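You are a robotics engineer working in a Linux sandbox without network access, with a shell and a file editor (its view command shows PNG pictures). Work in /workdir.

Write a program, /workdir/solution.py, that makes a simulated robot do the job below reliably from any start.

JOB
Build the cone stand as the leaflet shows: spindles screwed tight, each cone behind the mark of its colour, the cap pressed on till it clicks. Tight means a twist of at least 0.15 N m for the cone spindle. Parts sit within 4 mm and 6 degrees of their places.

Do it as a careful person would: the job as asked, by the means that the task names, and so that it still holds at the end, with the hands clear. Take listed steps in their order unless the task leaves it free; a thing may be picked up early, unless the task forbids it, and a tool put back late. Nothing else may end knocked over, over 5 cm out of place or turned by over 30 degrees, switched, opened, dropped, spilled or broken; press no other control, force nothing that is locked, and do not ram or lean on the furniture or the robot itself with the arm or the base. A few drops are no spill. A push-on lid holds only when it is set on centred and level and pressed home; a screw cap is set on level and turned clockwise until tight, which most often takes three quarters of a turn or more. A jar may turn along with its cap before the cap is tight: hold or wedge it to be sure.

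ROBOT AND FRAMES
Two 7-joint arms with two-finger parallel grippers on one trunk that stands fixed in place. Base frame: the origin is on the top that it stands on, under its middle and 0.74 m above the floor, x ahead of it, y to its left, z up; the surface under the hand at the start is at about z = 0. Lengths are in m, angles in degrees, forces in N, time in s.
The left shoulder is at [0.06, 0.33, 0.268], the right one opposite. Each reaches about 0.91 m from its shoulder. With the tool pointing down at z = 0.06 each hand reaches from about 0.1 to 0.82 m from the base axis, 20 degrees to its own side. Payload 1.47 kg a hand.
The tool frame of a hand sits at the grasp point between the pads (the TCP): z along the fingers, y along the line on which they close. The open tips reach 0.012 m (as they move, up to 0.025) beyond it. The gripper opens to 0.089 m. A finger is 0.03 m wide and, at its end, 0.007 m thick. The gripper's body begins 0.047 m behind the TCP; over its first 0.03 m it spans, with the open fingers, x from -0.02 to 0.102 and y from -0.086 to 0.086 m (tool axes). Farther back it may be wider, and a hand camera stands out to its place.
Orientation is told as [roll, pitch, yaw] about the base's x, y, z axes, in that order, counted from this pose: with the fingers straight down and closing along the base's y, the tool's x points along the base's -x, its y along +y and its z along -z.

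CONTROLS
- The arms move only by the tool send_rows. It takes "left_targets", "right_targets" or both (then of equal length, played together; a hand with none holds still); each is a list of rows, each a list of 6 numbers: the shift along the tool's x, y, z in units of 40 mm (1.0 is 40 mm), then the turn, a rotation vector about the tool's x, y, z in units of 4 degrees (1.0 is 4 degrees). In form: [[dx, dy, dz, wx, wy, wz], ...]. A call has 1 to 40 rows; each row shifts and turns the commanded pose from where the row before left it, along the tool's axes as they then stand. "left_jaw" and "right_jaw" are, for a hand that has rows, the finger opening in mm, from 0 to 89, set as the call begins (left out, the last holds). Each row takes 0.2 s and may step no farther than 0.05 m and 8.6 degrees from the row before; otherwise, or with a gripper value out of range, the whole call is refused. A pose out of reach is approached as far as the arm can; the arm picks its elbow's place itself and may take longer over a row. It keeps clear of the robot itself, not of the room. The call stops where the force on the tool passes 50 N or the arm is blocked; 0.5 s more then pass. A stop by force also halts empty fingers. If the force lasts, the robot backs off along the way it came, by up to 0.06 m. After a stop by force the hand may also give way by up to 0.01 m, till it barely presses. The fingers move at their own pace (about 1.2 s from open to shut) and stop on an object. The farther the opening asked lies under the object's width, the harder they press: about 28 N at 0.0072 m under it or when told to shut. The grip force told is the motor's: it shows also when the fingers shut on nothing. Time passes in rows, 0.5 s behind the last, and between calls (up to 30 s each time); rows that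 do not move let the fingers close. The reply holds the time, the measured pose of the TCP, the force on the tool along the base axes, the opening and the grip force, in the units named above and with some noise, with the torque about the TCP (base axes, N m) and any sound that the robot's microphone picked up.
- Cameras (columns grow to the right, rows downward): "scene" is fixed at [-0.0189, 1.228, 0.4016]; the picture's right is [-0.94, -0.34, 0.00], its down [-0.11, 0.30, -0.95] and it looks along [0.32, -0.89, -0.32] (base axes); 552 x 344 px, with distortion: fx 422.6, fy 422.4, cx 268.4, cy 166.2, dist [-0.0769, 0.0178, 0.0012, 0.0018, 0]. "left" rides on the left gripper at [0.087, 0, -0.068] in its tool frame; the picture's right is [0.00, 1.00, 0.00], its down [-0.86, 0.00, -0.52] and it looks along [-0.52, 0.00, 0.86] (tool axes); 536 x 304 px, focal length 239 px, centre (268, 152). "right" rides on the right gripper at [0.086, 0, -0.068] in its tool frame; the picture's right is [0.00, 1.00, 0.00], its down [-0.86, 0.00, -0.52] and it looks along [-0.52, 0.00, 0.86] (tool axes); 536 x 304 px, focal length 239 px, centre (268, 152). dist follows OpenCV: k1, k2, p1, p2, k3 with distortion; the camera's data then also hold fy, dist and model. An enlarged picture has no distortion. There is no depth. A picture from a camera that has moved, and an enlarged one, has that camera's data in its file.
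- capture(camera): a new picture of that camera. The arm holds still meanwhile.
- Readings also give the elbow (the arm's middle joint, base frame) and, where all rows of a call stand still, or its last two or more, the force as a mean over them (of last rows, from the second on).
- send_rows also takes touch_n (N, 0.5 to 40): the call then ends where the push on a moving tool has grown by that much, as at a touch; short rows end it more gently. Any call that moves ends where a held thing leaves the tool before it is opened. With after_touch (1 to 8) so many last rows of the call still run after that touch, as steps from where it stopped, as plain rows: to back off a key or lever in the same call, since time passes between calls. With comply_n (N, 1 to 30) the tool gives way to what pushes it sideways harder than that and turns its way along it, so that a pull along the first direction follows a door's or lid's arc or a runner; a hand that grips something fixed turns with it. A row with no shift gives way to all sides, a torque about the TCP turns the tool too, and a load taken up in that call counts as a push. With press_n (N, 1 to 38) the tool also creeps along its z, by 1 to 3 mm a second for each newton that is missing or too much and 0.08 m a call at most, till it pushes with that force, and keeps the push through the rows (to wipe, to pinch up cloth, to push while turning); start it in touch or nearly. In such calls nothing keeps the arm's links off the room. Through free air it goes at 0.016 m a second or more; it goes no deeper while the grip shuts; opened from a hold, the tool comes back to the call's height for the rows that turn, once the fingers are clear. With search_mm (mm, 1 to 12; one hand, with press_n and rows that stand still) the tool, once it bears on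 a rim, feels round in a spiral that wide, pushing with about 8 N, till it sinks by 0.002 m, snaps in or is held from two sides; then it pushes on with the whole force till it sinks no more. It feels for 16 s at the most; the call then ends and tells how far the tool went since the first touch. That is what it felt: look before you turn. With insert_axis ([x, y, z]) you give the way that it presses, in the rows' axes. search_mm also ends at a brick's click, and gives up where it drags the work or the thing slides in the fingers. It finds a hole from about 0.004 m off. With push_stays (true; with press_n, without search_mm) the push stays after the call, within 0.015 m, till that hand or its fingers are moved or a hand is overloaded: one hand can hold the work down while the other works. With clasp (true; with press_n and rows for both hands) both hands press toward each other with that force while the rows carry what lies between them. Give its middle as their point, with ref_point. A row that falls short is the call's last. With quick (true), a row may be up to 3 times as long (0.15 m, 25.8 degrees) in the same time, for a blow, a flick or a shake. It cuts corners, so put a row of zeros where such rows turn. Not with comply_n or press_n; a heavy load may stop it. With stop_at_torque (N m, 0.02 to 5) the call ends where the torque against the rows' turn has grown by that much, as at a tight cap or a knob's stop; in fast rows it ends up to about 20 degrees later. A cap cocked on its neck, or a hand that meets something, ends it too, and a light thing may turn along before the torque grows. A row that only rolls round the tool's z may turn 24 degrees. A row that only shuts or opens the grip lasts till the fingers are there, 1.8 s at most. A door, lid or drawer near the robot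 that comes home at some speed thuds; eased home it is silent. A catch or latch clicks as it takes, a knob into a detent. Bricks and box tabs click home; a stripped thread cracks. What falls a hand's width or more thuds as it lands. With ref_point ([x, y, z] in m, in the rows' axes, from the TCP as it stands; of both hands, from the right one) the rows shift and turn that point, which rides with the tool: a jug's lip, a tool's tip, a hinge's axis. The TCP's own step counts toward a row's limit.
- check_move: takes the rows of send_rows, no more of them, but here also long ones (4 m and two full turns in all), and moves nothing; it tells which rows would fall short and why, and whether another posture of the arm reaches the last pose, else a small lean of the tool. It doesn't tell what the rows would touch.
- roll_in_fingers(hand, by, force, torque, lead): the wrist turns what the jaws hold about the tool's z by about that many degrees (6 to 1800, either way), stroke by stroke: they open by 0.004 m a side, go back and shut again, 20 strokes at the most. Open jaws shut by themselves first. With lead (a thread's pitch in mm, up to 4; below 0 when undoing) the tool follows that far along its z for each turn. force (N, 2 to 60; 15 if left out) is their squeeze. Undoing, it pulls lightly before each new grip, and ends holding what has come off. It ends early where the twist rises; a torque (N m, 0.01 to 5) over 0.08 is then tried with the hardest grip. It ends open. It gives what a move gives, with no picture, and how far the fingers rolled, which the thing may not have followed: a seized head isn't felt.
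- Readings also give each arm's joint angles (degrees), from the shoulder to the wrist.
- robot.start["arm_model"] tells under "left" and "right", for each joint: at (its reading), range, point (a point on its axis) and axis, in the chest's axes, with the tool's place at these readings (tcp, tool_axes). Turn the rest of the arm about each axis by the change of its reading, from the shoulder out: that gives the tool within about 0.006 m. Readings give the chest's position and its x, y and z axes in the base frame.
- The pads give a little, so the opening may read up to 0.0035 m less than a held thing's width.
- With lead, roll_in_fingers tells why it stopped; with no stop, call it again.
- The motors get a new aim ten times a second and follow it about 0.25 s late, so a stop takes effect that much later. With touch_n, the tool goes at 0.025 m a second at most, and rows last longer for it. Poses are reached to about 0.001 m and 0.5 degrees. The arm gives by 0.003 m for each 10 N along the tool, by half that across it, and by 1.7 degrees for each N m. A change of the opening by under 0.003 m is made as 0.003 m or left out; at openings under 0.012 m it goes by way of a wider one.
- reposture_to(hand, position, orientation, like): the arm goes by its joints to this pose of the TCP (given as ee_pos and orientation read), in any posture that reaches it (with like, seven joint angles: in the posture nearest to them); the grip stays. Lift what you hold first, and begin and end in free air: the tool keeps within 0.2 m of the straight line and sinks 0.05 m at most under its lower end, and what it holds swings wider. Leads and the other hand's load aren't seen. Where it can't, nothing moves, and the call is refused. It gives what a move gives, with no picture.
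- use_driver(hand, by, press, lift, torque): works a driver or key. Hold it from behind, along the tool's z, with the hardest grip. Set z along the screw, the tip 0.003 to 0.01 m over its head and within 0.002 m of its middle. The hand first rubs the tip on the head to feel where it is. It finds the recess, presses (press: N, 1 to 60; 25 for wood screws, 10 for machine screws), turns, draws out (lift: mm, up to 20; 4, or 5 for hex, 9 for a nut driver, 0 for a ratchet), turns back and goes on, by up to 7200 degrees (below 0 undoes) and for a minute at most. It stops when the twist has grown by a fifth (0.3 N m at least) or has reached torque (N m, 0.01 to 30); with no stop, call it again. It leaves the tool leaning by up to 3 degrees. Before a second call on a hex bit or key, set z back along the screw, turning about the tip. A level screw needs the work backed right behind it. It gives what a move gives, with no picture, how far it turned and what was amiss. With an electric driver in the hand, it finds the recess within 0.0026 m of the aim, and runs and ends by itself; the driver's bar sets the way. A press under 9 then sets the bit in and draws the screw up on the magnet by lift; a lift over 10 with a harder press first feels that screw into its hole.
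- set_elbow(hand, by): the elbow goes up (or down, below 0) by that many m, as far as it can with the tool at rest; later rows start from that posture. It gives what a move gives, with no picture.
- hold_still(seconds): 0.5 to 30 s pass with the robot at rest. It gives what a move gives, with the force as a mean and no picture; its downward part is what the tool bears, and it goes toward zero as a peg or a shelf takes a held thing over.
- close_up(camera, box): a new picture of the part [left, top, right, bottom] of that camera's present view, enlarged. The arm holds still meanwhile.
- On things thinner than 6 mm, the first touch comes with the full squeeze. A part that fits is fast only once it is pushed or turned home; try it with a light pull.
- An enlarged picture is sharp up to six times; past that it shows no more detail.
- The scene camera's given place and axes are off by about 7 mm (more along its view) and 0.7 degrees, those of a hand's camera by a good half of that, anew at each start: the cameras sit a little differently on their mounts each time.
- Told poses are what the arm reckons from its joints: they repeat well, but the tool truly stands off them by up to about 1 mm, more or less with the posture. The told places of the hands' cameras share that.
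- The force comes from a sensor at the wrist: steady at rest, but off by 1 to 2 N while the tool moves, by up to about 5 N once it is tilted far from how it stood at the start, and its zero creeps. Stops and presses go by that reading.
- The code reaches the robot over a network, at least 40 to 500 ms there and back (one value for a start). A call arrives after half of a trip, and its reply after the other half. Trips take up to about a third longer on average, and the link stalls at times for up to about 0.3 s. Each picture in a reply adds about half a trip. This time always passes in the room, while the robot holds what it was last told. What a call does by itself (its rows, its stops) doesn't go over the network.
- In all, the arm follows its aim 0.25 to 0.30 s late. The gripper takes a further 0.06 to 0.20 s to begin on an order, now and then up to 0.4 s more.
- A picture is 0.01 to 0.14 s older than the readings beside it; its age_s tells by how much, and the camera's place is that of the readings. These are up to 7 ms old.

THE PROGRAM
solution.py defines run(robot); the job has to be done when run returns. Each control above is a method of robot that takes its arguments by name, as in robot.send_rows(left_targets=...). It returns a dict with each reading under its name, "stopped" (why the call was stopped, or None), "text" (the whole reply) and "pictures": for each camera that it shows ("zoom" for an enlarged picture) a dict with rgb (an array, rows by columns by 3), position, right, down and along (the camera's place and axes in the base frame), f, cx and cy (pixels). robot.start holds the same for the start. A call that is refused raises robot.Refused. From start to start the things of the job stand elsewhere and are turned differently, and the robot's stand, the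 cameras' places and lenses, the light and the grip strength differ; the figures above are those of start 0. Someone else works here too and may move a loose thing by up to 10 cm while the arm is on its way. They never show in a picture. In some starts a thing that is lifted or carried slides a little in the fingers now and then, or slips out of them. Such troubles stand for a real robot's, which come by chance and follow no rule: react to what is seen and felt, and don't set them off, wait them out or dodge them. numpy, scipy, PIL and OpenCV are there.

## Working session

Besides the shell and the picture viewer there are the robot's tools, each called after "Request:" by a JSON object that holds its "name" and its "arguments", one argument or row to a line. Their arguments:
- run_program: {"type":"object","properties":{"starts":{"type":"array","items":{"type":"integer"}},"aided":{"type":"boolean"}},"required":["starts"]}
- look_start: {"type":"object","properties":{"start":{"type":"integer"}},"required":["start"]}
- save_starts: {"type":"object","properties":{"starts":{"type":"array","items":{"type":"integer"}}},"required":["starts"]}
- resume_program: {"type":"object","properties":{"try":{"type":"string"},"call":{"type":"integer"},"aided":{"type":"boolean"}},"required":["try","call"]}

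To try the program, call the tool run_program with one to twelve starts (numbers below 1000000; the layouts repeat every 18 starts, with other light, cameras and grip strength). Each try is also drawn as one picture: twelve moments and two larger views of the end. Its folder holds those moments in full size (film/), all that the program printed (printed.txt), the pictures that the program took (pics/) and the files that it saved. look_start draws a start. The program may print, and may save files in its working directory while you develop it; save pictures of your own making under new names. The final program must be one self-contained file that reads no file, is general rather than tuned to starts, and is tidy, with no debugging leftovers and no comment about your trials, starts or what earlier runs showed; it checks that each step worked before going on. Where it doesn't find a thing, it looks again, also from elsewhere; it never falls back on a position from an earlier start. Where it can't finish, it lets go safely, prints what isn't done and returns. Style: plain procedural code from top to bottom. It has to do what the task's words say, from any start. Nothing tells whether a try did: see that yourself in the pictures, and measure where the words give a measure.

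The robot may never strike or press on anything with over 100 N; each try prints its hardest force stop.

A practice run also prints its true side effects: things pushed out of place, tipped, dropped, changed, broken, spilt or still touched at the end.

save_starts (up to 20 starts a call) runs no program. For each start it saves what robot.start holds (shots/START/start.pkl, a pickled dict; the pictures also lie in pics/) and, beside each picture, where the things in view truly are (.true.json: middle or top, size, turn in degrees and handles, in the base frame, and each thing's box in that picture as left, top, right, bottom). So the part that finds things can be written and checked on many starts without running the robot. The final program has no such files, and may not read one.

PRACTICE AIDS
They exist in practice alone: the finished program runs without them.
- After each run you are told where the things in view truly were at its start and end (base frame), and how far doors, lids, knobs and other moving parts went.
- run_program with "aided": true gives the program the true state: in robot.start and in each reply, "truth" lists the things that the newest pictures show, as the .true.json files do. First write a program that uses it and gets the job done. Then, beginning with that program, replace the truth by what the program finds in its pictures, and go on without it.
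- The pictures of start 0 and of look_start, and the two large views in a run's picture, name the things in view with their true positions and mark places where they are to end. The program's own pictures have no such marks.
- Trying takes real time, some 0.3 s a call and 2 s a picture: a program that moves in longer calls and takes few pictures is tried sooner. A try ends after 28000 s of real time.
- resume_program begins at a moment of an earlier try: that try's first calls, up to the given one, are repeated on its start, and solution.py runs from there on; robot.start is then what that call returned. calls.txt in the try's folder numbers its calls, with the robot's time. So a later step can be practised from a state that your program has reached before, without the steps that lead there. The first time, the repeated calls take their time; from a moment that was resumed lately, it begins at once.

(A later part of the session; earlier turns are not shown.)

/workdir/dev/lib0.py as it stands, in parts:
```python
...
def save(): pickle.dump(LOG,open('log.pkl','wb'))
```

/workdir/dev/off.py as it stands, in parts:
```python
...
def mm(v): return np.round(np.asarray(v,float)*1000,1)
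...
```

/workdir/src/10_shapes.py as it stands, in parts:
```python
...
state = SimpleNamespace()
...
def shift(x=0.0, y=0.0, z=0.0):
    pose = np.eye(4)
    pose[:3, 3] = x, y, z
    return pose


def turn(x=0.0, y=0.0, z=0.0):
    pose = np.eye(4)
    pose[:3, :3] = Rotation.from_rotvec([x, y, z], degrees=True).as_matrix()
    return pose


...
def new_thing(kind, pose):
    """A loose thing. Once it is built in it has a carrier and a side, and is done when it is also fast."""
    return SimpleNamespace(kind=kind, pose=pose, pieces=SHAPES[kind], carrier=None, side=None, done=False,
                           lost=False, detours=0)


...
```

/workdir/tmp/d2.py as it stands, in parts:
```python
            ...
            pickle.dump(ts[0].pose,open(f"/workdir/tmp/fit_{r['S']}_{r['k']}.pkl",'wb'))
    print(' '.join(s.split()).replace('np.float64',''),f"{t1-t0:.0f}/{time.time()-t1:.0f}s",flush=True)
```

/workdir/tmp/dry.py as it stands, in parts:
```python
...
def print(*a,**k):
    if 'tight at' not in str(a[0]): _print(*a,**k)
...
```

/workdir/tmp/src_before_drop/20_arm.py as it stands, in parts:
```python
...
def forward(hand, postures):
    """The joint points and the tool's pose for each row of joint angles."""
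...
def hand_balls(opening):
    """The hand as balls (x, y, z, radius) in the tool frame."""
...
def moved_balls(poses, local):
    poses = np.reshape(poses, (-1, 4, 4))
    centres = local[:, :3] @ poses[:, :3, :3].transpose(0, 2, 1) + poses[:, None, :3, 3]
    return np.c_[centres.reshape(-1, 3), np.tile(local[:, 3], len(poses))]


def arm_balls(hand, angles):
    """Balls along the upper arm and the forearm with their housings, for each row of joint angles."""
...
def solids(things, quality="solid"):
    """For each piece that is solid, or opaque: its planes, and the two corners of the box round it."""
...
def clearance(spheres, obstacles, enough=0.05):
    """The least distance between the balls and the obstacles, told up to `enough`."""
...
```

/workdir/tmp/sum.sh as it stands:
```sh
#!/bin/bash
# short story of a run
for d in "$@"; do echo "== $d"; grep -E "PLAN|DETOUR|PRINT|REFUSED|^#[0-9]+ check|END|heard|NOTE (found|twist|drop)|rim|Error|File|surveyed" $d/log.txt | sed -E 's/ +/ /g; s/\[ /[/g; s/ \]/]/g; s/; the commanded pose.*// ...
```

```bash
cd /workdir && W=200 tmp/sum.sh runs/023_start103 runs/023_start107 runs/023_start100 | grep -v candidates | uniq -c | sed -E 's/np.float64//g; s/^ +1 //' | head -150
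```

```text
== runs/023_start103
CHECKPOINT 45 surveyed real 214
PLAN pick spindle left tilt -105 cost 1.0 at [242.1 163.6 13.3] lean 94 [44. -33. 0. 166. -10. 55. -45.]
PRINT Trouble: the spindle slipped out of the fingers.
NOTE found middle [244.6 210.3 10.2] lean 94 truth ([244.0, 211.0, 10.0], 167.0, 94)
NOTE found spindle [240.2 163.1 13.3] lean 94
PLAN pick spindle left tilt -105 cost 2.1 at [240.2 163.1 13.3] lean 94 [49. -27. 1. 162. -9. 54. -39.]
DETOUR to [280.2 696.4 13.3] lean 94 cost 5.6 [-60. 8. 4. 138. -20. 35. -80.]
NOTE drop spindle at [352.5 339.1 233.1]
#168 t353 send_r l {targets: 2, jaw: 36.1} p[377.6 347.5 254.5] heard: thud
PRINT Trouble: the spindle slipped out of the fingers.
NOTE found middle [333. 375.5 10.2] lean 94 truth ([332.0, 375.0, 10.0], -16.0, 94)
NOTE found spindle [320.9 329.6 13.3] lean 94
PLAN pick spindle left tilt 90 cost 3.4 at [320.9 329.6 13.3] lean 94 [-12. -26. -1. 163. 4. 46. 60.]
DETOUR to [280.2 696.4 13.3] lean 94 cost 5.3 [-66. 10. 0. 134. 6. 37. 69.]
PLAN pick spindle left tilt -65 cost 2.4 at [278.8 693.6 13.3] lean 94 [-133. 29. 56. 118. 2. 60. -120.]
NOTE drop spindle at [244.6 715.8 123.7]
#242 t509 send_r l {targets: 2, jaw: 32.7} p[246.5 672.6 143.4] heard: thud
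PRINT Trouble: the spindle slipped out of the fingers.
NOTE found middle [218.3 668.1 10.2] lean 94 truth ([219.0, 667.0, 10.0], 31.0, 94)
NOTE found spindle [249.6 632.5 13.3] lean 94
PLAN pick spindle left tilt -55 cost 3.5 at [249.6 632.5 13.3] lean 94 [-140. 37. 58. 115. -2. 71. -129.]
   hops 2  rim [-0.6 -0.8] sunk -0.7 [-0.5 0.4 1.]
NOTE drop spindle at [224.2 534.1 92.6]
PRINT Trouble: the spindle slipped out of the fingers.
NOTE found middle [197. 464.3 33.1] lean 102 truth ([197.0, 464.0, 34.0], 138.0, 102)
NOTE found spindle [228.8 498. 43.3] lean 102
PLAN pick spindle left tilt -120 cost 4.5 at [228.8 498. 43.3] lean 102 [-44. -20. -1. 149. 0. 68. 2.]
PRINT Trouble: the fingers met something on the way to the spindle.
PLAN shove spindle cost 5.4 [333. 316. 31.] [337.4 192.1 31.] lean 28 [28. -43. -1. 178. -41. 44. -34.]
NOTE found middle [349. 130.2 10.2] lean 94 truth ([348.0, 130.0, 10.0], -163.0, 93)
NOTE found spindle [344.8 177.5 13.3] lean 94
PLAN pick spindle left tilt 65 cost 1.5 at [344.8 177.5 13.3] lean 94 [48. 12. 2. 123. -18. 70. -26.]
#397 reposture_to {'like': [100, 58, -109, 133, -19, 88, 16]} REFUSED the robot refused: it found no way there; nothing moved
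#400 reposture_to {'like': [110, 82, -134, 153, -11, 67, 66]} REFUSED the robot refused: it found no way there; nothing moved
#402 reposture_to {'like': [108, 79, -138, 148, -14, 69, 63]} REFUSED the robot refused: it found no way there; nothing moved
#404 reposture_to {'like': [105, 76, -142, 142, -16, 71, 60]} REFUSED the robot refused: it found no way there; nothing moved
PLAN pick spindle left tilt 105 cost 9.8 at [227.6 497. 43.3] lean 102 [-140. -82. 56. 164. 55. 111. 96.]
DETOUR to [240.2 696.4 13.3] lean 94 cost 11.8 [-65. 6. -3. 140. -20. 32. 88.]
PLAN pick spindle left tilt -55 cost 2.9 at [241.7 698.6 13.3] lean 94 [-139. 39. 54. 110. 1. 69. -124.]
PRINT Trouble: the spindle has slid between the fingers, or its place has shifted.
   hops 24  rim [-1.4 -1.7] sunk 4.1 [2.7 -0.5 1.4]
NOTE drop red cone at [225.5 364.1 141.1]
PRINT Trouble: the red cone slipped out of the fingers.
PRINT Trouble: the upper pole does not come up freely.
      2 PRINT Trouble: the upper pole has shifted.
PRINT Trouble: the upper pole is not where it was.
NOTE found middle [383.9 236.3 93.8] lean 0 truth ([384.0, 236.0, 94.0], -90.0, 0)
NOTE found upper pole [383.9 236.7 11.8] lean 0
PRINT Trouble: the bar slipped out of the fingers.
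NOTE found middle [139. 87. 8.] lean 0 truth ([139.0, 87.0, 8.0], -84.0, 0)
NOTE found bar [139. 87. 0.] lean 0
NOTE drop cap at [244. 435.7 347.5]
#804 t1579 send_r l {targets: 2, jaw: 36.8} p[224.8 450. 376.6] heard: thud
PRINT Trouble: the cap slipped out of the fingers.
NOTE found middle [382.3 439.6 9.] lean 180 truth ([382.0, 439.0, 9.0], 119.0, 180)
NOTE found cap [382.3 439.6 18.] lean 180
PLAN pick cap left tilt 150 cost 1.1 at [382.3 439.6 18.] lean 180 [-23. 19. 2. 113. 2. 78. 4.]
DETOUR to [402.3 475.6 14.2] lean 98 cost 5.6 [-110. 49. 66. 128. -1. 61. -120.]
PLAN pick cap left tilt -55 cost 3.1 at [404.1 475.7 14.2] lean 98 [94. 41. -82. 143. -0. 46. 108.]
DETOUR to [406.8 469.3 5.2] lean 25 cost 3.8 [-29. 19. 3. 119. 6. 71. 10.]
NOTE found middle [407.8 472.8 9.] lean 0 truth ([408.0, 472.0, 9.0], -58.0, 0)
NOTE found cap [407.8 472.8 0.] lean 0
#947 t1873 send_r l {targets: 1} p[224.8 448.9 323.2] heard: snap
END real 3771 calls 965 views 240
== runs/023_start107
CHECKPOINT 48 surveyed real 226
   hops 6  rim [-0.2 -1.3] sunk 5.8 [-0.1 -0.5 -0.3]
PLAN pick spindle left tilt -10 cost 0.4 at [224.9 203.1 0.] lean 0 [38. -39. -1. 159. 0. 70. 3.]
   hops 5  rim [-0.3 -0.5] sunk 5.2 [-1.5 -1.9 1.5]
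PLAN pick spindle left tilt -65 cost 3.0 at [339.1 214. 13.3] lean 94 [-2. -33. 64. 158. 2. 46. 105.]
   hops 2  rim [-1. -0.1] sunk 4.9 [0.3 0.2 0.8]
NOTE drop upper pole at [224.8 400.7 248.4]
PRINT Trouble: the upper pole slipped out of the fingers.
PLAN pick bar left tilt -20 cost 4.3 at [42.2 158.1 0.] lean 0 [32. -54. 36. 172. 42. 79. 26.]
PLAN pick cap left tilt -37 cost 1.3 at [83.5 229.2 0.] lean 0 [82. -13. -0. 156. -2. 75. -2.]
NOTE drop cap at [80.8 228.4 206.5]
#345 t692 send_r l {targets: 2, jaw: 35.9} p[81.6 216.8 278.8] heard: thud
PRINT Trouble: the cap slipped out of the fingers.
PRINT Trouble: no clear way for the left hand.
NOTE found middle [215.9 227.2 12.1] lean 99 truth ([216.0, 227.0, 12.0], -88.0, 98)
NOTE found cap [215.8 218.3 13.5] lean 99
PLAN pick cap left tilt -120 cost 1.9 at [215.8 218.3 13.5] lean 99 [56. -28. -0. 163. -14. 63. -27.]
DETOUR to [404.2 418.2 14.2] lean 98 cost 9.7 [-106. -1. 81. 147. 33. 44. 50.]
PLAN pick cap left tilt -55 cost 3.1 at [403. 419.2 14.2] lean 98 [97. 40. -79. 139. 0. 53. 114.]
DETOUR to [407.6 412.8 5.2] lean 25 cost 4.1 [-25. 13. 1. 129. 19. 65. 24.]
NOTE found middle [412.9 417.1 9.] lean 0 truth ([412.0, 417.0, 9.0], -114.0, 0)
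NOTE found cap [412.9 417.1 0.] lean 0
NOTE drop cap at [225. 401. 306.3]
PRINT Trouble: the cap slipped out of the fingers.
#510 t1038 send_r l {targets: 1} p[224.6 399.9 339.] heard: snap
END real 2256 calls 526 views 118
== runs/023_start100
CHECKPOINT 45 surveyed real 217
PLAN pick spindle right tilt -65 cost 2.7 at [431.8 -233.9 13.3] lean 94 [-120. 33. 103. 153. -5. 36. -88.]
PRINT Trouble: the spindle has shifted.
PLAN pick spindle right tilt -65 cost 2.7 at [432.8 -226.9 13.3] lean 94 [-120. 32. 104. 154. -3. 35. -88.]
#128 reposture_to {'like': [-26, 4, 61, 124, 4, 99, -58]} REFUSED the robot refused: it found no way there; nothing moved
   hops 3  rim [-0.7 0.] sunk 4.3 [-0.1 0.1 1.1]
PLAN pick spindle right tilt 90 cost 3.5 at [461.4 -222.1 13.3] lean 94 [10. 8. -4. 126. 4. 48. 45.]
DETOUR to [443.8 -299.4 13.3] lean 94 cost 5.5 [-7. 3. 1. 143. 6. 36. 69.]
NOTE drop spindle at [486.8 -276. 176.2]
#166 t363 send_r r {targets: 2, jaw: 32.0} p[471.1 -331. 196.5] heard: thud
PRINT Trouble: the spindle slipped out of the fingers.
NOTE found middle [483. -445.1 10.2] lean 94 truth ([483.0, -445.0, 10.0], -125.0, 94)
NOTE found spindle [449.1 -412.1 13.3] lean 94
PLAN pick spindle right tilt 65 cost 1.2 at [449.1 -412.1 13.3] lean 94 [-24. 32. 2. 93. 9. 82. 18.]
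NOTE drop bar at [497.9 -227.5 311.7]
#353 t700 send_r r {targets: 2, jaw: 36.1} p[457.7 -202.9 346.3] heard: thud
PRINT Trouble: the bar slipped out of the fingers.
NOTE found middle [502.8 -443.6 12.] lean 90 truth ([503.0, -443.0, 12.0], 16.0, 90)
NOTE found bar [505. -451.3 12.] lean 90
DETOUR to [477.6 -347. 8.5] lean 45 cost 2.4 [-5. 42. 1. 86. 3. 97. -86.]
#414 check right hand would fall short: row 5 (row 5: the arm is stretched; short by 0.031 m and 0.0 degrees; no clear posture reaches the last pose from here; it does with the tool turned by [11.0, -
#418 check right hand would fall short: row 1, 2, 3, 4, 5 (row 1: the arm is stretched; short by 0.017 m and 0.0 degrees; no clear posture reaches the last pose from here; it does with the tool turned
NOTE found middle [472.8 -347. 8.] lean 0 truth ([473.0, -347.0, 8.0], 80.0, 0)
NOTE found bar [472.8 -347. 0.] lean 0
PRINT Trouble: the cap is not where it was.
NOTE found middle [337.5 -343.5 9.] lean 0 truth ([337.0, -343.0, 9.0], 36.0, 0)
NOTE found cap [337.5 -343.5 0.] lean 0
#544 t1077 send_r r {targets: 1} p[265. -158.2 323.8] heard: snap
END real 2337 calls 565 views 147
```

```bash
cd /workdir && python3 - <<'E'
import glob,re
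for d in sorted(glob.glob('runs/0[12]*_start*')):
    try: L=open(d+'/log.txt').read().split('\n')
    except: continue
    for i,l in enumerate(L):
        if 'PRINT' in l and 'slipped' in l and not any('NOTE drop' in x and 'result' not in x for x in L[max(0,i-8):i]):
            prev=[x for x in L[max(0,i-6):i] if x.startswith('#')]
            print(d[5:],l[6:50],'|',re.sub(' +',' ',prev[-1])[:125])
E
W=200 tmp/sum.sh runs/023_start98 | sed -E 's/np.float64//g' | tail -32
```

```text
019_start46 Trouble: the spindle slipped out of the fing | #230 t390 send_r r {targets: 8, touch_n: 15} p[ 506.1 -260.7 52. ] F[-0.7, -0.7, 0.3] M[0.1, -0.1, -0.02] g0.0 q[-23 17 31 13
019_start46 Trouble: the spindle slipped out of the fing | #259 t433 send_r r {targets: 4} p[ 464.8 -223.7 193.9] F[0.0, -0.8, -0.2] M[0.12, 0.0, 0.01] g0.0 q[ 15 -11 4 137 -12 50 -113
021_start54 Trouble: the dish slipped out of the fingers | #86 t161 send_r l {targets: 11, touch_n: 3} p[227.5 489.2 69. ] F[0.2, 0.2, 0.6] M[0.0, 0.02, -0.02] g0.0 q[-41 -23 -4 167 -1
021_start62 Trouble: the bar slipped out of the fingers. | #483 t916 send_r r {targets: 9, touch_n: 15} p[ 186.4 -530.8 66.8] F[0.2, 0.7, -0.1] M[-0.07, 0.05, -0.02] g0.0 q[-57 -30 -1 
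021_start69 Trouble: the dish slipped out of the fingers | #61 t98 send_r l {targets: 3} p[391.7 765.6 170.4] F[0.3, 0.4, -0.1] M[-0.05, 0.04, 0.0] g0.0 q[-50 18 -3 104 1 58 -2] STOP s
021_start69 Trouble: the dish slipped out of the fingers | #89 t137 repost l {like: [-48, -11, -4, 132, -1, 59, 27]} p[341.8 699.8 205.1] F[-0.1, -0.1, 0.1] M[0.01, -0.01, -0.01] g0.0 
021_start69 Trouble: the lower pole slipped out of the f | #461 t782 send_r l {targets: 9, touch_n: 15} p[386.1 324.9 193. ] F[0.4, -0.4, 0.1] M[0.05, 0.07, -0.02] g0.0 q[ 0 -26 0 148 
021_start69 Trouble: the lower pole slipped out of the f | #485 t814 repost l {like: [-36, -59, 0, 158, 0, 80, 54]} p[290.8 422.3 240.3] F[0.4, -1.1, 0.5] M[0.15, 0.05, -0.02] g0.0 q[-
022_start78 the bar slipped out of the fingers | #431 t536 send_r l {targets: 9, touch_n: 15} p[210.6 86.1 48.4] F[-0.2, -0.3, -0.6] M[0.05, -0.03, 0.0] g0.0 q[ 57 -13 2 166 
022_start82 the dish slipped out of the fingers | #96 t162 send_r r {targets: 2} p[ 334.1 -256.3 117.2] F[-0.2, -0.2, -0.2] M[0.03, -0.04, 0.0] g0.0 q[ 17 -28 -2 163 -1 45 1] 
022_start86 the spindle slipped out of the fingers | #351 t640 send_r l {targets: 9, touch_n: 15} p[235.1 194.2 67.6] F[-0.3, 0.1, -0.9] M[0.0, -0.01, -0.01] g0.0 q[ 36 -24 -1 16
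023_start103 Trouble: the spindle slipped out of the fing | #118 t246 send_r l {targets: 9, touch_n: 15} p[246.5 204. 54.7] F[0.8, -0.3, 0.5] M[0.02, 0.14, -0.01] g0.0 q[ 39 -24 1 172 -
023_start103 Trouble: the bar slipped out of the fingers. | #718 t1411 send_r l {targets: 9, touch_n: 15} p[159.8 88.1 64.7] F[1.3, 0.2, -0.1] M[0.0, 0.21, -0.03] g0.0 q[ 66 -22 2 170 1
023_start106 Trouble: the bar slipped out of the fingers. | #758 t1309 send_r l {targets: 9, touch_n: 15} p[375.7 461.6 72.6] F[0.1, 0.6, 0.4] M[-0.09, -0.02, 0.0] g0.0 q[-11 -5 -8 150 
023_start106 Trouble: the bar slipped out of the fingers. | #1003 t1850 send_r l {targets: 2} p[338.4 439.4 120.8] F[-0.1, 0.8, -0.1] M[-0.11, -0.03, 0.0] g0.0 q[-28 -17 9 152 -1 54 -19
023_start106 Trouble: the bar slipped out of the fingers. | #1099 t2055 send_r l {targets: 9, touch_n: 15} p[427.1 460.5 73.7] F[-0.4, 0.3, -0.8] M[-0.04, -0.08, -0.02] g0.0 q[-12 -3 -8
023_start92 Trouble: the dish slipped out of the fingers | #63 t123 repost l {like: [-48, -10, -4, 125, -1, 64, -3]} p[342.2 710.5 240.7] F[-0.5, -0.3, 0.5] M[0.03, -0.09, 0.0] g0.0 q[
023_start92 Trouble: the dish slipped out of the fingers | #255 t414 send_r l {targets: 2} p[205.1 721.3 70.3] F[0.6, 0.5, -0.4] M[-0.08, 0.08, 0.01] g2.0 q[-80 7 10 138 0 37 10] 
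023_start93 Trouble: the dish slipped out of the fingers | #166 t292 send_r l {targets: 9, touch_n: 15} p[139.1 433.4 61.6] F[0.5, 0.4, 0.2] M[-0.06, 0.07, -0.03] g0.0 q[-66 -31 1 175 
023_start93 Trouble: the dish slipped out of the fingers | #216 t362 send_r l {targets: 8, touch_n: 15} p[137.1 431. 86.2] F[0.3, 0.5, -0.2] M[-0.09, 0.06, -0.03] g0.0 q[-74 -35 -4 173
NOTE found middle [312.9 -26.7 26.1] lean 162 truth ([312.0, -27.0, 22.0], -85.0, 17)
NOTE found dish [314.9 -26.1 32.8] lean 162
PLAN shove dish cost 5.5 [328. -101.9 31.] [308.6 -40.9 31.] lean 28 [53. -13. 7. 156. -41. 43. -20.]
PRINT Trouble: the fingers cannot get behind the dish.
PLAN shove dish cost 6.0 [329.6 -100.9 28.4] [310.3 -39.9 28.4] lean 0 [39. -12. 1. 150. 0. 41. -68.]
PRINT Trouble: the fingers cannot get behind the dish.
PLAN shove dish cost 8.0 [333.3 -135. 31.2] [308. -55. 31.2] lean 40 [7. -43. 71. 171. 1. 23. 60.]
NOTE found candidates dish [288.1 52.9 20.] [([321.0, 14.0, 18.0], (0.71)), ([321.0, 14.0, 18.0], (0.71)), ([321.0, 14.0, 19.0], (0.71)), ([322.0, 14.0, 22.0], 
NOTE found middle [321.8 14.2 18.7] lean 13 truth ([322.0, 14.0, 18.0], -104.0, 13)
NOTE found dish [320.4 13.4 11.9] lean 13
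DETOUR to [167.7 108.8 0.] lean 0 cost 1.1 [78. 7. -2. 142. 2. 22. -6.]
#206 reposture_to {'like': [78, 27, -2, 99, 0, 74, -3]} REFUSED the robot refused: it found no way there; nothing moved
PRINT Trouble: the right hand did not get where it should (out of reach).
PLAN pick dish right tilt -20 cost 2.2 at [167.2 108.3 0.] lean 0 [66. 19. 0. 111. 16. 65. 38.]
#210 check right hand would fall short: row 3, 4, 5, 6 (row 3: the arm would meet the other arm; short by 0.023 m and 0.0 degrees; no clear posture reaches the last pose from here; it does with the to
PLAN pick spindle right tilt -20 cost 0.7 at [204.3 -414.7 0.] lean 0 [-29. -33. -1. 156. -1. 78. 0.]
PLAN pick spindle right tilt 105 cost 3.1 at [294.1 -385.3 13.3] lean 94 [-8. -34. -7. 166. -1. 59. -162.]
DETOUR to [351.4 -430.1 13.3] lean 94 cost 5.9 [-23. -13. 2. 160. -19. 35. 114.]
PLAN pick spindle right tilt -55 cost 3.1 at [349.7 -428.9 13.3] lean 94 [-155. 34. 92. 148. -0. 53. -117.]
#309 reposture_to {'like': [-47, -2, 54, 127, 0, 117, -51]} REFUSED the robot refused: it found no way there; nothing moved
NOTE drop yellow cone at [225.8 -65.5 257.5]
#344 t608 send_r r {targets: 2, jaw: 62.8} p[177.6 -48.1 315.9] heard: thud
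PRINT Trouble: the yellow cone slipped out of the fingers.
NOTE drop red cone at [404.7 -44.6 130.4]
PRINT Trouble: the red cone slipped out of the fingers.
NOTE found candidates red cone [380.4 -76.3 20.] [([397.0, -54.0, 86.0], (0.78)), ([397.0, -54.0, 86.0], (0.77)), ([397.0, -54.0, 86.0], (0.77)), ([397.0, -54.0, 86.0], n
NOTE found middle [397. -53.6 86.] lean 0 truth ([397.0, -54.0, 84.0], -164.0, 0)
NOTE found red cone [397. -53.6 0.] lean 0
PLAN pick cap right tilt -45 cost 2.6 at [107.9 -258.1 0.] lean 0 [67. -6. 14. 153. -5. 78. -6.]
#526 check right hand would fall short: row 1, 2, 3, 4, 5 (row 1: the arm would meet the robot's body; short by 0.03 m and 0.0 degrees; another posture of the arm reaches the last pose)
#547 t906 send_r r {targets: 1} p[225.6 -128.9 325.9] heard: snap
END real 1972 calls 569 views 135
```

```bash
cd /workdir && n=$(grep -n "no clear way" runs/023_start106/log.txt | head -1 | cut -d: -f1); sed -n "$((n-16)),$((n+3))p" runs/023_start106/log.txt | sed -E 's/ +/ /g; s/head pan.*//' | cut -c1-300; tail -12 runs/023_start106/log.txt | cut -c1-250; echo;  n=$(grep -n "no clear way" runs/023_start107/log.txt | head -1 | cut -d: -f1); sed -n "$((n-8)),$((n+3))p" runs/023_start107/log.txt | sed -E 's/ +/ /g; s/head pan.*//' | cut -c1-300; echo; n=$(grep -n "does not come up" runs/023_start103/log.txt | head -1 | cut -d: -f1); sed -n "$((n-16)),$((n+24))p" runs/023_start103/log.txt | sed -E 's/ +/ /g; s/head pan.*//' | cut -c1-250
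```

```text
#1149 t2155 send_r l {targets: 2} p[367.5 458.2 121.9] F[-0.2, 0.7, -1.4] M[-0.09, 0.01, 0.0] g12.2 q[-19 -10 -2 145 -4 55 -15] hardest press of base, trunk or arm so far: 53 N | stops so far: 1
#1150 t2156 repost l {like: [-27, 12, -2, 118, -2, 78, -48]} p[386.8 521.1 128.9] F[-0.4, 1.1, -1.8] M[-0.14, 0.04, 0.07] g12.2 q[-23 12 -7 118 -2 78 -49] hardest press of base, trunk or arm so far: 53 N | stops so far: 1
#1151 t2158 repost l {like: [-36, 34, -1, 91, 0, 101, -81]} p[387.4 575.9 121.5] F[-0.3, 1.2, -2.0] M[-0.17, 0.09, 0.13] g12.2 q[-35 34 -2 91 0 101 -81] hardest press of base, trunk or arm so far: 53 N | stops so far: 1
#1152 t2159 send_r l {targets: 2} p[387.5 576.2 72.1] F[0.1, 1.1, -1.7] M[-0.14, 0.09, 0.08] g12.2 q[-35 39 -2 92 0 95 -81] hardest press of base, trunk or arm so far: 53 N | stops so far: 1
 match o152 v324 bar sup 0.86 n 84 share 0.30 d [-0.2 0.2 -0. ] [0. 0.1 0.2] at [400.8 548.8 60.2]
 match o153 v324 bar sup 0.84 n 83 share 0.30 d [ 0. 0.1 -0.2] [0.1 0.2 0.3] at [401.1 548.8 60.3]
 match o154 v324 bar sup 0.86 n 83 share 0.30 d [ 0.3 -0.1 -0.6] [0.2 0.3 0.4] at [401.5 548.8 60.5]
#1154 t2162 send_r l {targets: 9, touch_n: 4} p[387.1 575.2 39.5] F[-0.6, 1.3, -1.3] M[-0.12, -0.01, 0.15] g12.2 q[-35 42 -2 92 0 92 -81] hardest press of base, trunk or arm so far: 53 N | stops so far: 1
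#1155 t2164 send_r l {targets: 12, touch_n: 2} p[387.1 575.8 32.8] F[-0.3, 1.2, -0.8] M[-0.17, 0.06, 0.11] g12.2 q[-36 43 -1 92 0 91 -81] STOP stopped in row 11 (left hand): the force on the tool changed by as much as was asked; the commanded pose now lies on the row's line, as far along as the tool
 seated bar [400.7 548.4 19.8] lean 135.0
#1156 t2166 send_r l {targets: 1, jaw: 20.0} p[387.1 575.7 32.7] F[-0.4, 1.4, -1.4] M[-0.21, 0.08, 0.16] g20.5 q[-35 43 -2 93 0 91 -81] hardest press of base, trunk or arm so far: 53 N | stops so far: 1
#1157 t2168 send_r l {targets: 8, touch_n: 8} p[399.6 584.6 33.2] F[0.1, 0.9, -1.2] M[-0.16, 0.1, 0.09] g20.5 q[-35 45 -2 88 0 93 -81] hardest press of base, trunk or arm so far: 53 N | stops so far: 1
#1158 t2170 send_r l {targets: 6} p[449.1 619.6 93.1] F[-0.6, 0.8, -1.6] M[-0.16, 0.09, 0.1] g20.5 q[-35 54 -1 62 0 110 -80] hardest press of base, trunk or arm so far: 53 N | stops so far: 1
#1160 t2171 send_r l {targets: 8} p[449.3 617.7 267.9] F[-0.2, 1.2, -1.4] M[-0.19, 0.09, 0.12] g20.5 q[-36 59 -1 24 0 143 -80] left hand out of reach, approached as far as the arm can: row 5 (row 5: the arm is stretched; short by 0.017 m and 0.0 degrees) | hardest press of base, trunk or arm so far:
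CHECKPOINT 1160 before find bar real 4319
#1161 t2173 send_r l {targets: 1, jaw: 89.0} p[449.7 616.8 268.1] F[-0.3, 0.9, -0.9] M[-0.14, 0.04, 0.1] g88.3 q[-36 59 -1 24 0 143 -80] hardest press of base, trunk or arm so far: 53 N | stops so far: 1
PRINT Trouble: no clear way for the left hand.
PRINT Trouble: no clear way for the left hand.
PRINT Trouble: no clear way for the left hand.
PRINT Trouble: no clear way for the left hand.
PRINT Trouble: no clear way for the left hand.
   match o156 v326 bar sup 0.19 n 117 share 0.63 d [-0.3 -0.   0.1] [0.3 0.1 0.3] at [225.  450.2 280.1]
PRINT Trouble: no clear way for the left hand.
#1164 t2176 send_r l {targets: 4} p[448.7 616.5 270.4] F[0.3, 1.2, -1.6] M[-0.21, 0.17, 0.1] g88.3 q[-36 58 -1 24  0 143 -80]  left hand out of reach, approached as far as the arm can: row 1 (row 1: the arm is stretched; short by 0.031 m and 0.0 degr
PRINT Trouble: no clear way for the left hand.
#1165 t2177 send_r l {targets: 1} p[447.7 616.  270.1] F[-0.2, 1.2, -1.4] M[-0.19, 0.11, 0.14] g88.3 q[-36 56 -1 29  0 141 -80]  hardest press of base, trunk or arm so far: 53 N | stops so far: 1
PRINT Trouble: no clear way for the left hand.
#1166 t2177 send_r l {targets: 4} p[447.1 615.9 275.1] F[-0.2, 1.1, -1.2] M[-0.17, 0.09, 0.11] g88.3 q[-36 61 -2 19  0 146 -81]  left hand out of reach, approached as far as the arm can: row 1 (row 1: the arm is stretched; short by 0.028 m and 0.0 de
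PRINT Trouble: no clear way for the left hand.
PRINT Not done: the bar.
PRINT Not done: the cap.
END real 4330 calls 1166 views 327

 match o69 v82 cap sup 0.00 n 0 share 0.00 d [0. 0. 0.] [0. 0. 0.] at [225.2 400.5 296. ]
CHECKPOINT 358 before find cap real 1548
#359 t713 send_r l {targets: 1, jaw: 89.0} p[317.8 298.5 399.6] F[0.1, 0.3, 0.0] M[-0.04, 0.01, 0.03] g88.7 q[ 7 -53 0 134 0 84 0] 
#360 t715 repost l {like: [43, -49, 0, 131, 0, 90, 0]} p[244.5 160.6 386.8] F[-0.2, 0.4, -0.3] M[-0.03, -0.04, 0.02] g88.7 q[ 44 -49 -1 132 -1 90 1] 
#361 t717 repost l {like: [79, -45, -1, 129, 0, 96, 0]} p[108.8 95.8 376.6] F[0.0, 0.2, 0.1] M[-0.02, 0.0, 0.04] g88.7 q[ 76 -45 1 129 1 96 -2] 
#362 t718 send_r l {targets: 1} p[109.3 95.3 376.7] F[0.0, 0.0, 0.3] M[0.01, 0.0, 0.04] g88.7 q[ 76 -45 1 129 1 96 -2] 
#364 t721 repost l {like: [37, -53, 0, 133, 0, 100, 29]} p[215.9 210.9 376.5] F[0.1, -0.1, 0.1] M[0.01, 0.01, 0.04] g88.7 q[ 36 -53 0 133 0 100 28] 
#365 t722 send_r l {targets: 1} p[215.9 210.5 376.4] F[0.0, -0.1, 0.1] M[0.01, 0.0, 0.04] g88.7 q[ 37 -53 0 133 0 100 28] 
PRINT Trouble: no clear way for the left hand.
#367 t725 repost l {like: [71, -56, 4, 129, 3, 107, -3]} p[ 89. 161.2 405. ] F[0.4, -0.1, 0.0] M[0.02, 0.06, 0.03] g88.7 q[ 69 -56 4 128 4 107 -5] 
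#368 t726 repost l {like: [106, -58, 6, 124, 6, 113, -33]} p[-26.8 211.6 427.9] F[0.2, -0.2, -0.3] M[0.03, 0.02, 0.03] g88.7 q[104 -58 7 124 7 113 -35] 
#369 t728 repost l {like: [140, -60, 9, 120, 9, 120, -64]} p[-65. 322.9 447.4] F[0.0, -0.2, 0.2] M[0.03, -0.01, 0.03] g88.7 q[138 -61 10 120 10 120 -66] 

 match o96 v145 lower pole sup 0.81 n 118 share 0.72 d [-0.3 0.1 -0.9] [ 0.1 0.1 -0.4] at [225.8 449.6 17.1]
CHECKPOINT 616 done lower pole real 2585
PLAN pick upper pole left tilt 0 cost 0.1 at [385.9 235.6 12. ] lean 0 [ 18. -26. -1. 141. -1. 65. 15.]
#617 t1245 repost l {like: [-9, -42, -1, 149, 0, 73, 34]} p[325. 375.4 247.4] F[1.4, -0.3, 0.2] M[0.03, 0.21, -0.02] g32.3 q[-10 -42 0 149 0 73 34] 
#618 t1248 repost l {like: [18, -26, -1, 141, -1, 65, 15]} p[386. 236.3 230.8] F[1.4, 0.0, 0.2] M[0.0, 0.22, -0.03] g32.3 q[ 17 -26 -1 141 0 65 14] 
#619 t1248 send_r l {targets: 1} p[386. 236.3 230.8] F[1.4, -0.1, 0.1] M[0.01, 0.22, -0.02] g32.3 q[ 17 -26 -1 141 0 65 14] 
 match o97 v147 upper pole sup 0.91 n 201 share 0.84 d [-1.3 0.1 0. ] [0.1 0.2 1.4] at [384.6 235.6 12. ]
#623 t1254 send_r l {targets: 9, touch_n: 5} p[386. 235.4 191.5] F[1.5, -0.3, 0.0] M[0.03, 0.24, -0.02] g32.3 q[ 16 -23 0 146 0 58 16] 
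 match o98 v148 upper pole sup 0.89 n 192 share 0.86 d [-0.9 -0.3 0. ] [0.1 0.2 0.3] at [383.8 235.3 12. ]
#625 t1258 send_r l {targets: 16, touch_n: 5} p[385.3 235.7 146.4] F[1.3, -0.2, 0.0] M[0.03, 0.2, -0.01] g32.3 q[ 16 -19 0 150 0 49 16] 
 match o99 v149 upper pole sup 0.86 n 154 share 0.72 d [ 0.2 0.6 -0. ] [ 0.1 0.1 -0.4] at [384.1 235.8 12. ]
#627 t1260 send_r l {targets: 1, jaw: 0.0} p[385.3 235.8 146.5] F[1.6, -0.3, 0.2] M[0.04, 0.22, -0.02] g16.0 q[ 16 -19 0 150 0 49 16] 
#628 t1263 send_r l {targets: 9, touch_n: 15} p[385.8 236.2 187.3] F[1.5, -0.5, -1.2] M[0.06, 0.23, -0.03] g9.9 q[ 16 -22 0 146 0 57 16] STOP stopped in row 9 (left hand): the held thing left the tool; the commanded pose is now the measured one stopp
#629 t1265 send_r l {targets: 14, touch_n: 15} p[387. 235.6 181.9] F[1.3, -0.2, 0.4] M[0.07, 0.15, -0.01] g9.9 q[ 16 -22 0 146 0 56 16] STOP stopped in row 6 (left hand): the force on the tool changed by as much as was asked; the commanded pose now l
 seated upper pole [386. 235.6 47.4] lean 0.4
#630 t1267 send_r l {targets: 1, jaw: 32.0} p[385.7 236.3 181.7] F[1.4, -0.2, 0.2] M[0.02, 0.21, -0.02] g32.3 q[ 16 -22 0 147 0 56 16] 
PRINT Trouble: the upper pole does not come up freely.
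#631 t1269 send_r l {targets: 6} p[385.3 236.9 266.6] F[1.5, -0.4, 0.3] M[0.05, 0.22, -0.02] g32.3 q[ 16 -27 0 136 0 71 16] 
PLAN pick upper pole left tilt 0 cost 0.1 at [386. 235.6 47.4] lean 0 [ 17. -26. -1. 136. -0. 71. 16.]
#632 t1270 send_r l {targets: 1} p[386.4 235.7 266.3] F[1.3, -0.4, 0.1] M[0.04, 0.21, -0.01] g32.3 q[ 16 -26 0 136 0 71 16] 
 match o100 v151 upper pole sup 0.44 n 219 share 0.91 d [6.5 1.1 0. ] [0.2 0.3 0.5] at [392.7 236.6 47.4]
PRINT Trouble: the upper pole has shifted.
PLAN pick upper pole left tilt 0 cost 0.1 at [392.7 236.6 47.4] lean 1 [ 16. -24. -0. 134. -0. 71. 16.]
#635 t1273 send_r l {targets: 1} p[395. 236.2 266.5] F[1.4, -0.5, 0.2] M[0.07, 0.21, -0.02] g32.3 q[ 15 -24 0 134 0 71 16] 
 match o101 v153 upper pole sup 0.47 n 217 share 0.90 d [ 7.4 -1.8 0. ] [-0.1 0.1 -1. ] at [400.2 234.9 47.4]
PRINT Trouble: the upper pole has shifted.
PLAN pick upper pole left tilt 0 cost 0.1 at [400.2 234.9 47.4] lean 1 [ 15. -23. 1. 133. 0. 71. 15.]
#638 t1276 send_r l {targets: 1} p[402.3 235.1 265.3] F[1.3, -0.3, 0.2] M[0.03, 0.2, -0.01] g32.3 q[ 16 -23 0 133 0 71 15] 
 match o102 v155 upper pole sup 0.50 n 217 share 0.91 d [-0.1 -0.5 -0. ] [ 0.1 0.5 -0.3] at [400.5 234.3 47.4]
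#642 t1281 send_r l {targets: 9, touch_n: 5} p[403.6 234.4 226.8] F[1.6, -0.4, 0.4] M[0.06, 0.24, -0.02] g32.3 q[ 15 -21 0 138 0 64 15] 
 match o103 v156 upper pole sup 0.36 n 205 share 0.91 d [0.8 0. 0. ] [ 0. -0.1 -0.3] at [401.3 234.3 47.4]
PRINT Trouble: the upper pole is not where it was.
#644 t1283 send_r l {targets: 3} p[401.2 235.7 265.3] F[1.5, -0.4, -0.1] M[0.06, 0.24, -0.02] g32.3 q[ 15 -23 0 133 0 71 15] 
 match o104 v157 upper pole sup 0.10 n 99 share 0.28 d [ 0.4 -0.4 4.5] [ 0.1 -0.6 0.4] at [225.3 448.8 144.5]
#646 t1285 repost l {like: [-10, -41, 0, 134, 0, 79, 7]} p[357. 383.5 344.7] F[1.5, -1.0, -0.3] M[0.12, 0.23, 0.0] g32.3 q[-10 -41 0 134 0 79 8] 
#647 t1286 repost l {like: [-36, -58, 0, 135, 0, 88, 0]} p[249.4 466.7 400.7] F[1.7, -0.8, -0.2] M[0.1, 0.26, 0.04] g32.3 q[-36 -58 0 135 0 88 0] 
#648 t1288 send_r l {targets: 1} p[250.3 466.9 400.5] F[1.7, -0.8, 0.0] M[0.1, 0.26, 0.03] g32.3 q[-36 -58 0 135 0 88 0] 
 match o105 v158 upper pole sup 0.22 n 199 share 0.84 d [-0.5 -0.1 -1.1] [-0.4 -0.3 -0.1] at [225.6 449.7 138.9]
#650 t1290 repost l {like: [-6, -48, 0, 132, 0, 82, 0]} p[342.8 357.8 399.9] F[1.5, -0.5, -0.2] M[0.06, 0.23, -0.01] g32.3 q[ -6 -48 0 132 0 82 0] 
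#651 t1291 send_r l {targets: 1} p[342.5 358.3 399.8] F[1.6, -0.5, -0.2] M[0.06, 0.25, -0.01] g32.3 q[ -6 -48 0 132 0 82 0] 
 match o106 v159 upper pole sup 0.29 n 76 share 0.34 d [-0.7 0.3 -1.9] [-1.1 1.5 0. ] at [225.9 449.9 138.1]
```

```bash
cd /workdir && grep -l "hardest press" runs/0[12]*/log.txt; for f in $(grep -l "hardest press" runs/0[12]*/log.txt); do n=$(grep -n "hardest press" $f | head -1 | cut -d: -f1); echo $f; sed -n "$((n-12)),$((n+5))p" $f | sed -E 's/ +/ /g; s/head pan.*//' | cut -c1-330; done; cat runs/023_start106/printed.txt | tail -3
```

```text
runs/023_start106/log.txt
runs/023_start106/log.txt
#628 t1024 send_r l {targets: 1} p[422.6 382.7 276.6] F[0.3, 0.4, 0.0] M[-0.06, 0.05, -0.01] g88.3 q[ -9 -22 1 130 0 71 0] 
#631 t1026 repost l {like: [-24, -32, -1, 138, -1, 74, 54]} p[347.1 463.9 276.9] F[0.0, 0.0, 0.0] M[0.0, 0.0, -0.01] g89.0 q[-24 -32 -1 138 0 74 54] 
#632 t1027 send_r l {targets: 1} p[347.5 463.7 277. ] F[0.2, 0.0, -0.2] M[0.0, 0.02, -0.01] g88.3 q[-24 -32 -1 138 0 74 54] 
#635 t1030 repost l {like: [7, -32, 1, 138, 1, 74, -54]} p[372.2 284.3 276.7] F[0.2, 0.5, -0.2] M[-0.07, 0.03, 0.0] g88.3 q[ 8 -32 0 138 0 74 -53] 
#636 t1031 send_r l {targets: 1} p[372.3 284.2 276.7] F[0.1, 0.5, 0.1] M[-0.07, 0.02, 0.0] g88.3 q[ 8 -32 0 138 0 74 -53] 
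NOTE found middle [327.7 369.4 8. ] lean 180 truth ([327.0, 369.0, 8.0], -86.0, 180)
NOTE found bar [327.7 369.4 16. ] lean 180
PLAN pick bar left tilt 0 cost 3.0 at [327.7 369.4 16. ] lean 180 [-22. -30. 8. 164. 5. 46. 75.]
#639 t1057 repost l {like: [-17, -40, 2, 153, 1, 67, 78]} p[325.1 401.5 218.6] F[0.0, 0.2, -0.2] M[-0.04, 0.0, -0.01] g88.3 q[-18 -40 2 152 2 67 78] 
#640 t1058 send_r l {targets: 3} p[325. 401.4 119.5] F[0.5, 0.4, 0.0] M[-0.06, 0.06, -0.01] g88.3 q[-18 -30 3 164 2 46 77] 
#641 t1060 send_r l {targets: 1, jaw: 20.0} p[325. 401.4 119.1] F[0.3, 0.3, 0.0] M[-0.05, 0.03, -0.01] g19.5 q[-18 -30 3 164 2 46 77] 
 match o102 v163 bar sup 0.84 n 135 share 0.83 d [-0.1 0.3 -0. ] [0. 0. 0.] at [327.7 369.7 16. ]
#645 t1063 send_r l {targets: 9, touch_n: 5} p[339.2 404.6 91.7] F[0.0, 0.1, 0.0] M[-0.03, -0.02, -0.03] g19.5 q[-18 -23 4 165 2 36 77] STOP stopped in row 9 (left hand): the arm was blocked (forearm on something outside); the commanded pose is now the measured one the left forearm leant on something, up to 53 N | hardest press 
PRINT Trouble: the fingers met something on the way to the bar.
#646 t1064 send_r l {targets: 1, jaw: 30.0} p[338.3 404.9 91.7] F[0.0, 0.2, 0.0] M[-0.02, -0.02, -0.01] g29.4 q[-18 -23 4 165 2 36 77] the left forearm leant on something, up to 12 N | hardest press of base, trunk or arm so far: 53 N | stops so far: 1
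#647 t1066 send_r l {targets: 3} p[322.7 400.9 117.9] F[0.6, 0.5, 0.0] M[-0.08, 0.08, -0.01] g29.4 q[-18 -30 3 164 2 46 77] the left forearm leant on something, up to 10 N | hardest press of base, trunk or arm so far: 53 N | stops so far: 1
PLAN pick bar left tilt 0 cost 3.1 at [327.7 369.7 16. ] lean 180 [ -1. -31. -1. 165. -1. 46. 93.]
#648 t1080 send_r l {targets: 2} p[327.3 337.2 117.3] F[0.4, 0.7, -0.1] M[-0.12, 0.04, 0.0] g29.4 q[-11 -32 11 165 8 47 87] hardest press of base, trunk or arm so far: 53 N | stops so far: 1
Trouble: no clear way for the left hand.
Not done: the bar.
Not done: the cap.
```

```bash
cd /workdir && cat > tmp/p2.py <<'E'
exec(open('/workdir/dev/off.py').read())
pole=new_thing('upper pole',shift(.225,.45,.14)@turn(z=-90))
for q in ([-18,-30,3,164,2,46,77],[-18,-27,3,164,2,41,77],[-18,-23,4,165,2,36,77]):
    q=np.array(q,float);P,T=forward('left',q);b=arm_balls('left',q)
    print(mm(T[0][:3,3]),'wrist',mm(P[0,5]),'j7',mm(P[0,6]),'elbow',mm(P[0,3]))
    print([round(clearance(b[k:k+1],solids([pole]),.2)*1000) for k in range(len(b))], clearance(moved_balls(T[0],hand_balls(.02)),solids([pole]),.2))
    # tip in forearm frame
    f=P[0,5]-P[0,3];u=P[0,3]-P[0,1];n=np.cross(u,f);n/=norm(n);f/=norm(f)
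    d=np.array([.225,.45,.304])-P[0,5];print('tip rel wrist: along',mm(d@f),'side',mm(d@n),'other',mm(d@np.cross(f,n)))
print(mm(state.arms['left'].points),mm(state.arms['left'].tip))
E
python3 tmp/p2.py; ls runs/023_start106/film; python3 -c "
from PIL import Image
print(Image.open('/workdir/runs/023_start106/film/'+sorted(__import__('os').listdir('/workdir/runs/023_start106/film'))[0]).size)"
```

```text
[325.7 402.8 118.9] wrist [253.1 380.5 365.8] j7 [325.8 402.5 268.7] elbow [-35.  296.1 548. ]
[172, 193, 200, 164, 195, 200, 200, 200, 200, 200, 187, 197, 134, 78, 40] 0.03911988342803531
tip rel wrist: along 25.7 side 72.9 other -58.9
[338.6 406.5 111.2] wrist [257.7 382.  355.2] j7 [333.6 404.9 260.9] elbow [-20.9 300.7 552.9]
[172, 191, 200, 161, 191, 200, 200, 200, 200, 200, 179, 189, 125, 70, 33] 0.04655134818555573
tip rel wrist: along 18.6 side 73.0 other -51.4
[341.1 403.7  91.9] wrist [260.3 379.1 335.9] j7 [336.4 401.4 241.6] elbow [ -1.6 306.  558.2]
[172, 188, 200, 158, 184, 200, 200, 200, 200, 200, 166, 178, 114, 59, 27] 0.050004389701829174
tip rel wrist: along 8.7 side 76.5 other -36.9
[[  60.3  330.   268. ]
 [  60.3  330.   268. ]
 [  60.3  330.   561. ]
 [ 112.8  330.   561. ]
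 [  35.2  330.   903.5]
 [  35.2  330.   903.5]
 [ -40.8  330.  1000.6]] [ -40.9  330.1 1150.4]
00_0s.png
01_74s.png
02_128s.png
03_202s.png
04_303s.png
05_484s.png
06_687s.png
07_1023s.png
08_1220s.png
09_1515s.png
10_1806s.png
11_2177s.png
(640, 400)
```

View /workdir/runs/023_start106/film.png

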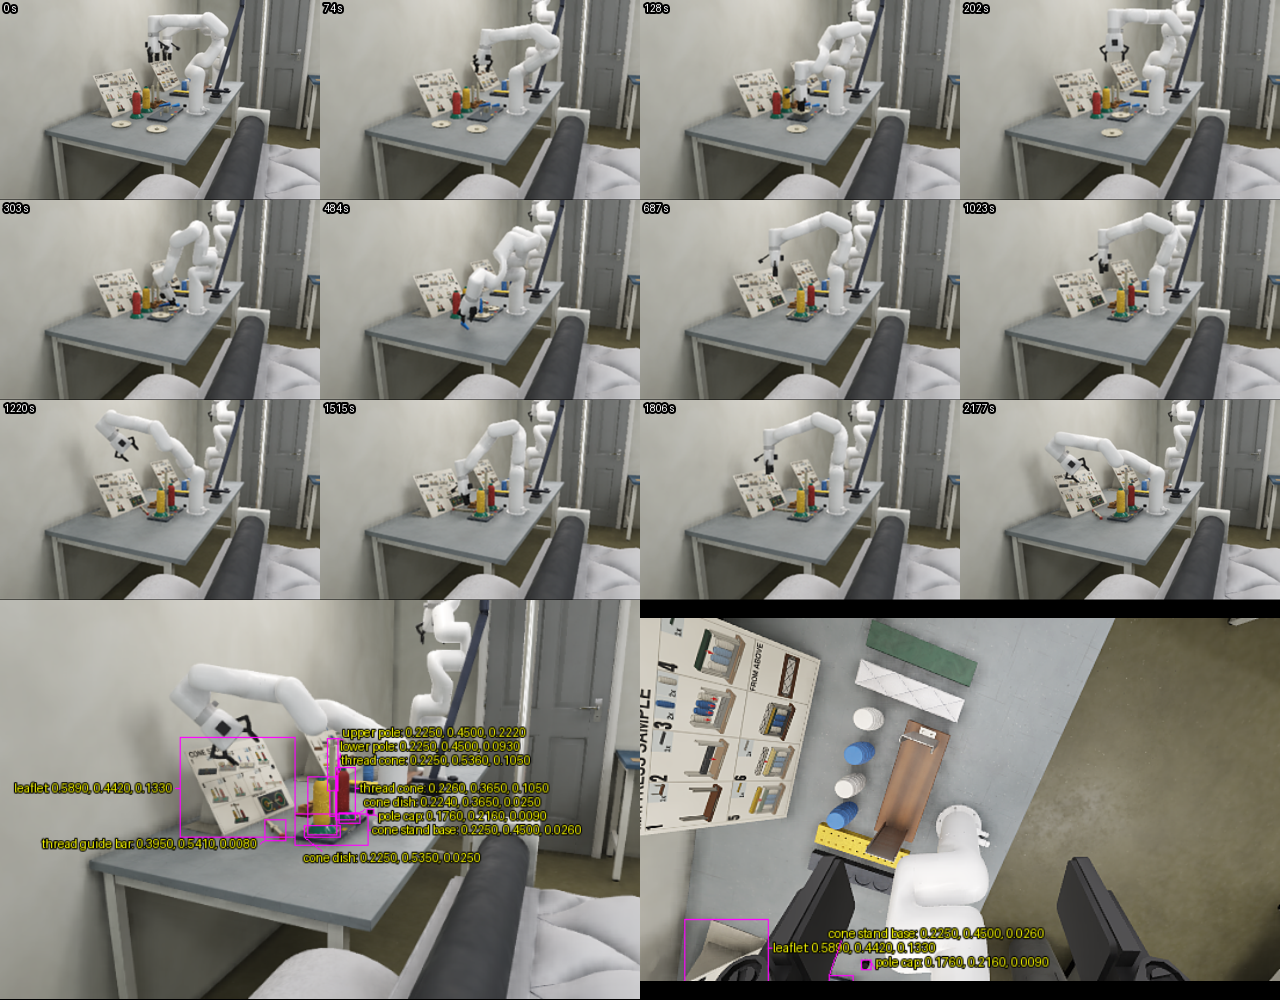

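```bash
cd /workdir && python3 - <<'E'
from PIL import Image
ims=[]
for f,box in (('023_start106/film/05_484s.png',(230,30,490,270)),('023_start106/film/04_303s.png',(230,20,490,260)),('023_start106/film/02_128s.png',(230,0,490,240))):
    ims.append(Image.open('runs/'+f).convert('RGB').crop(box).resize((520,480),Image.LANCZOS))
o=Image.new('RGB',(1560,480))
for i,m in enumerate(ims): o.paste(m,(520*i,0))
o.save('tmp/a.png')
E
```

```text
(no output)
```

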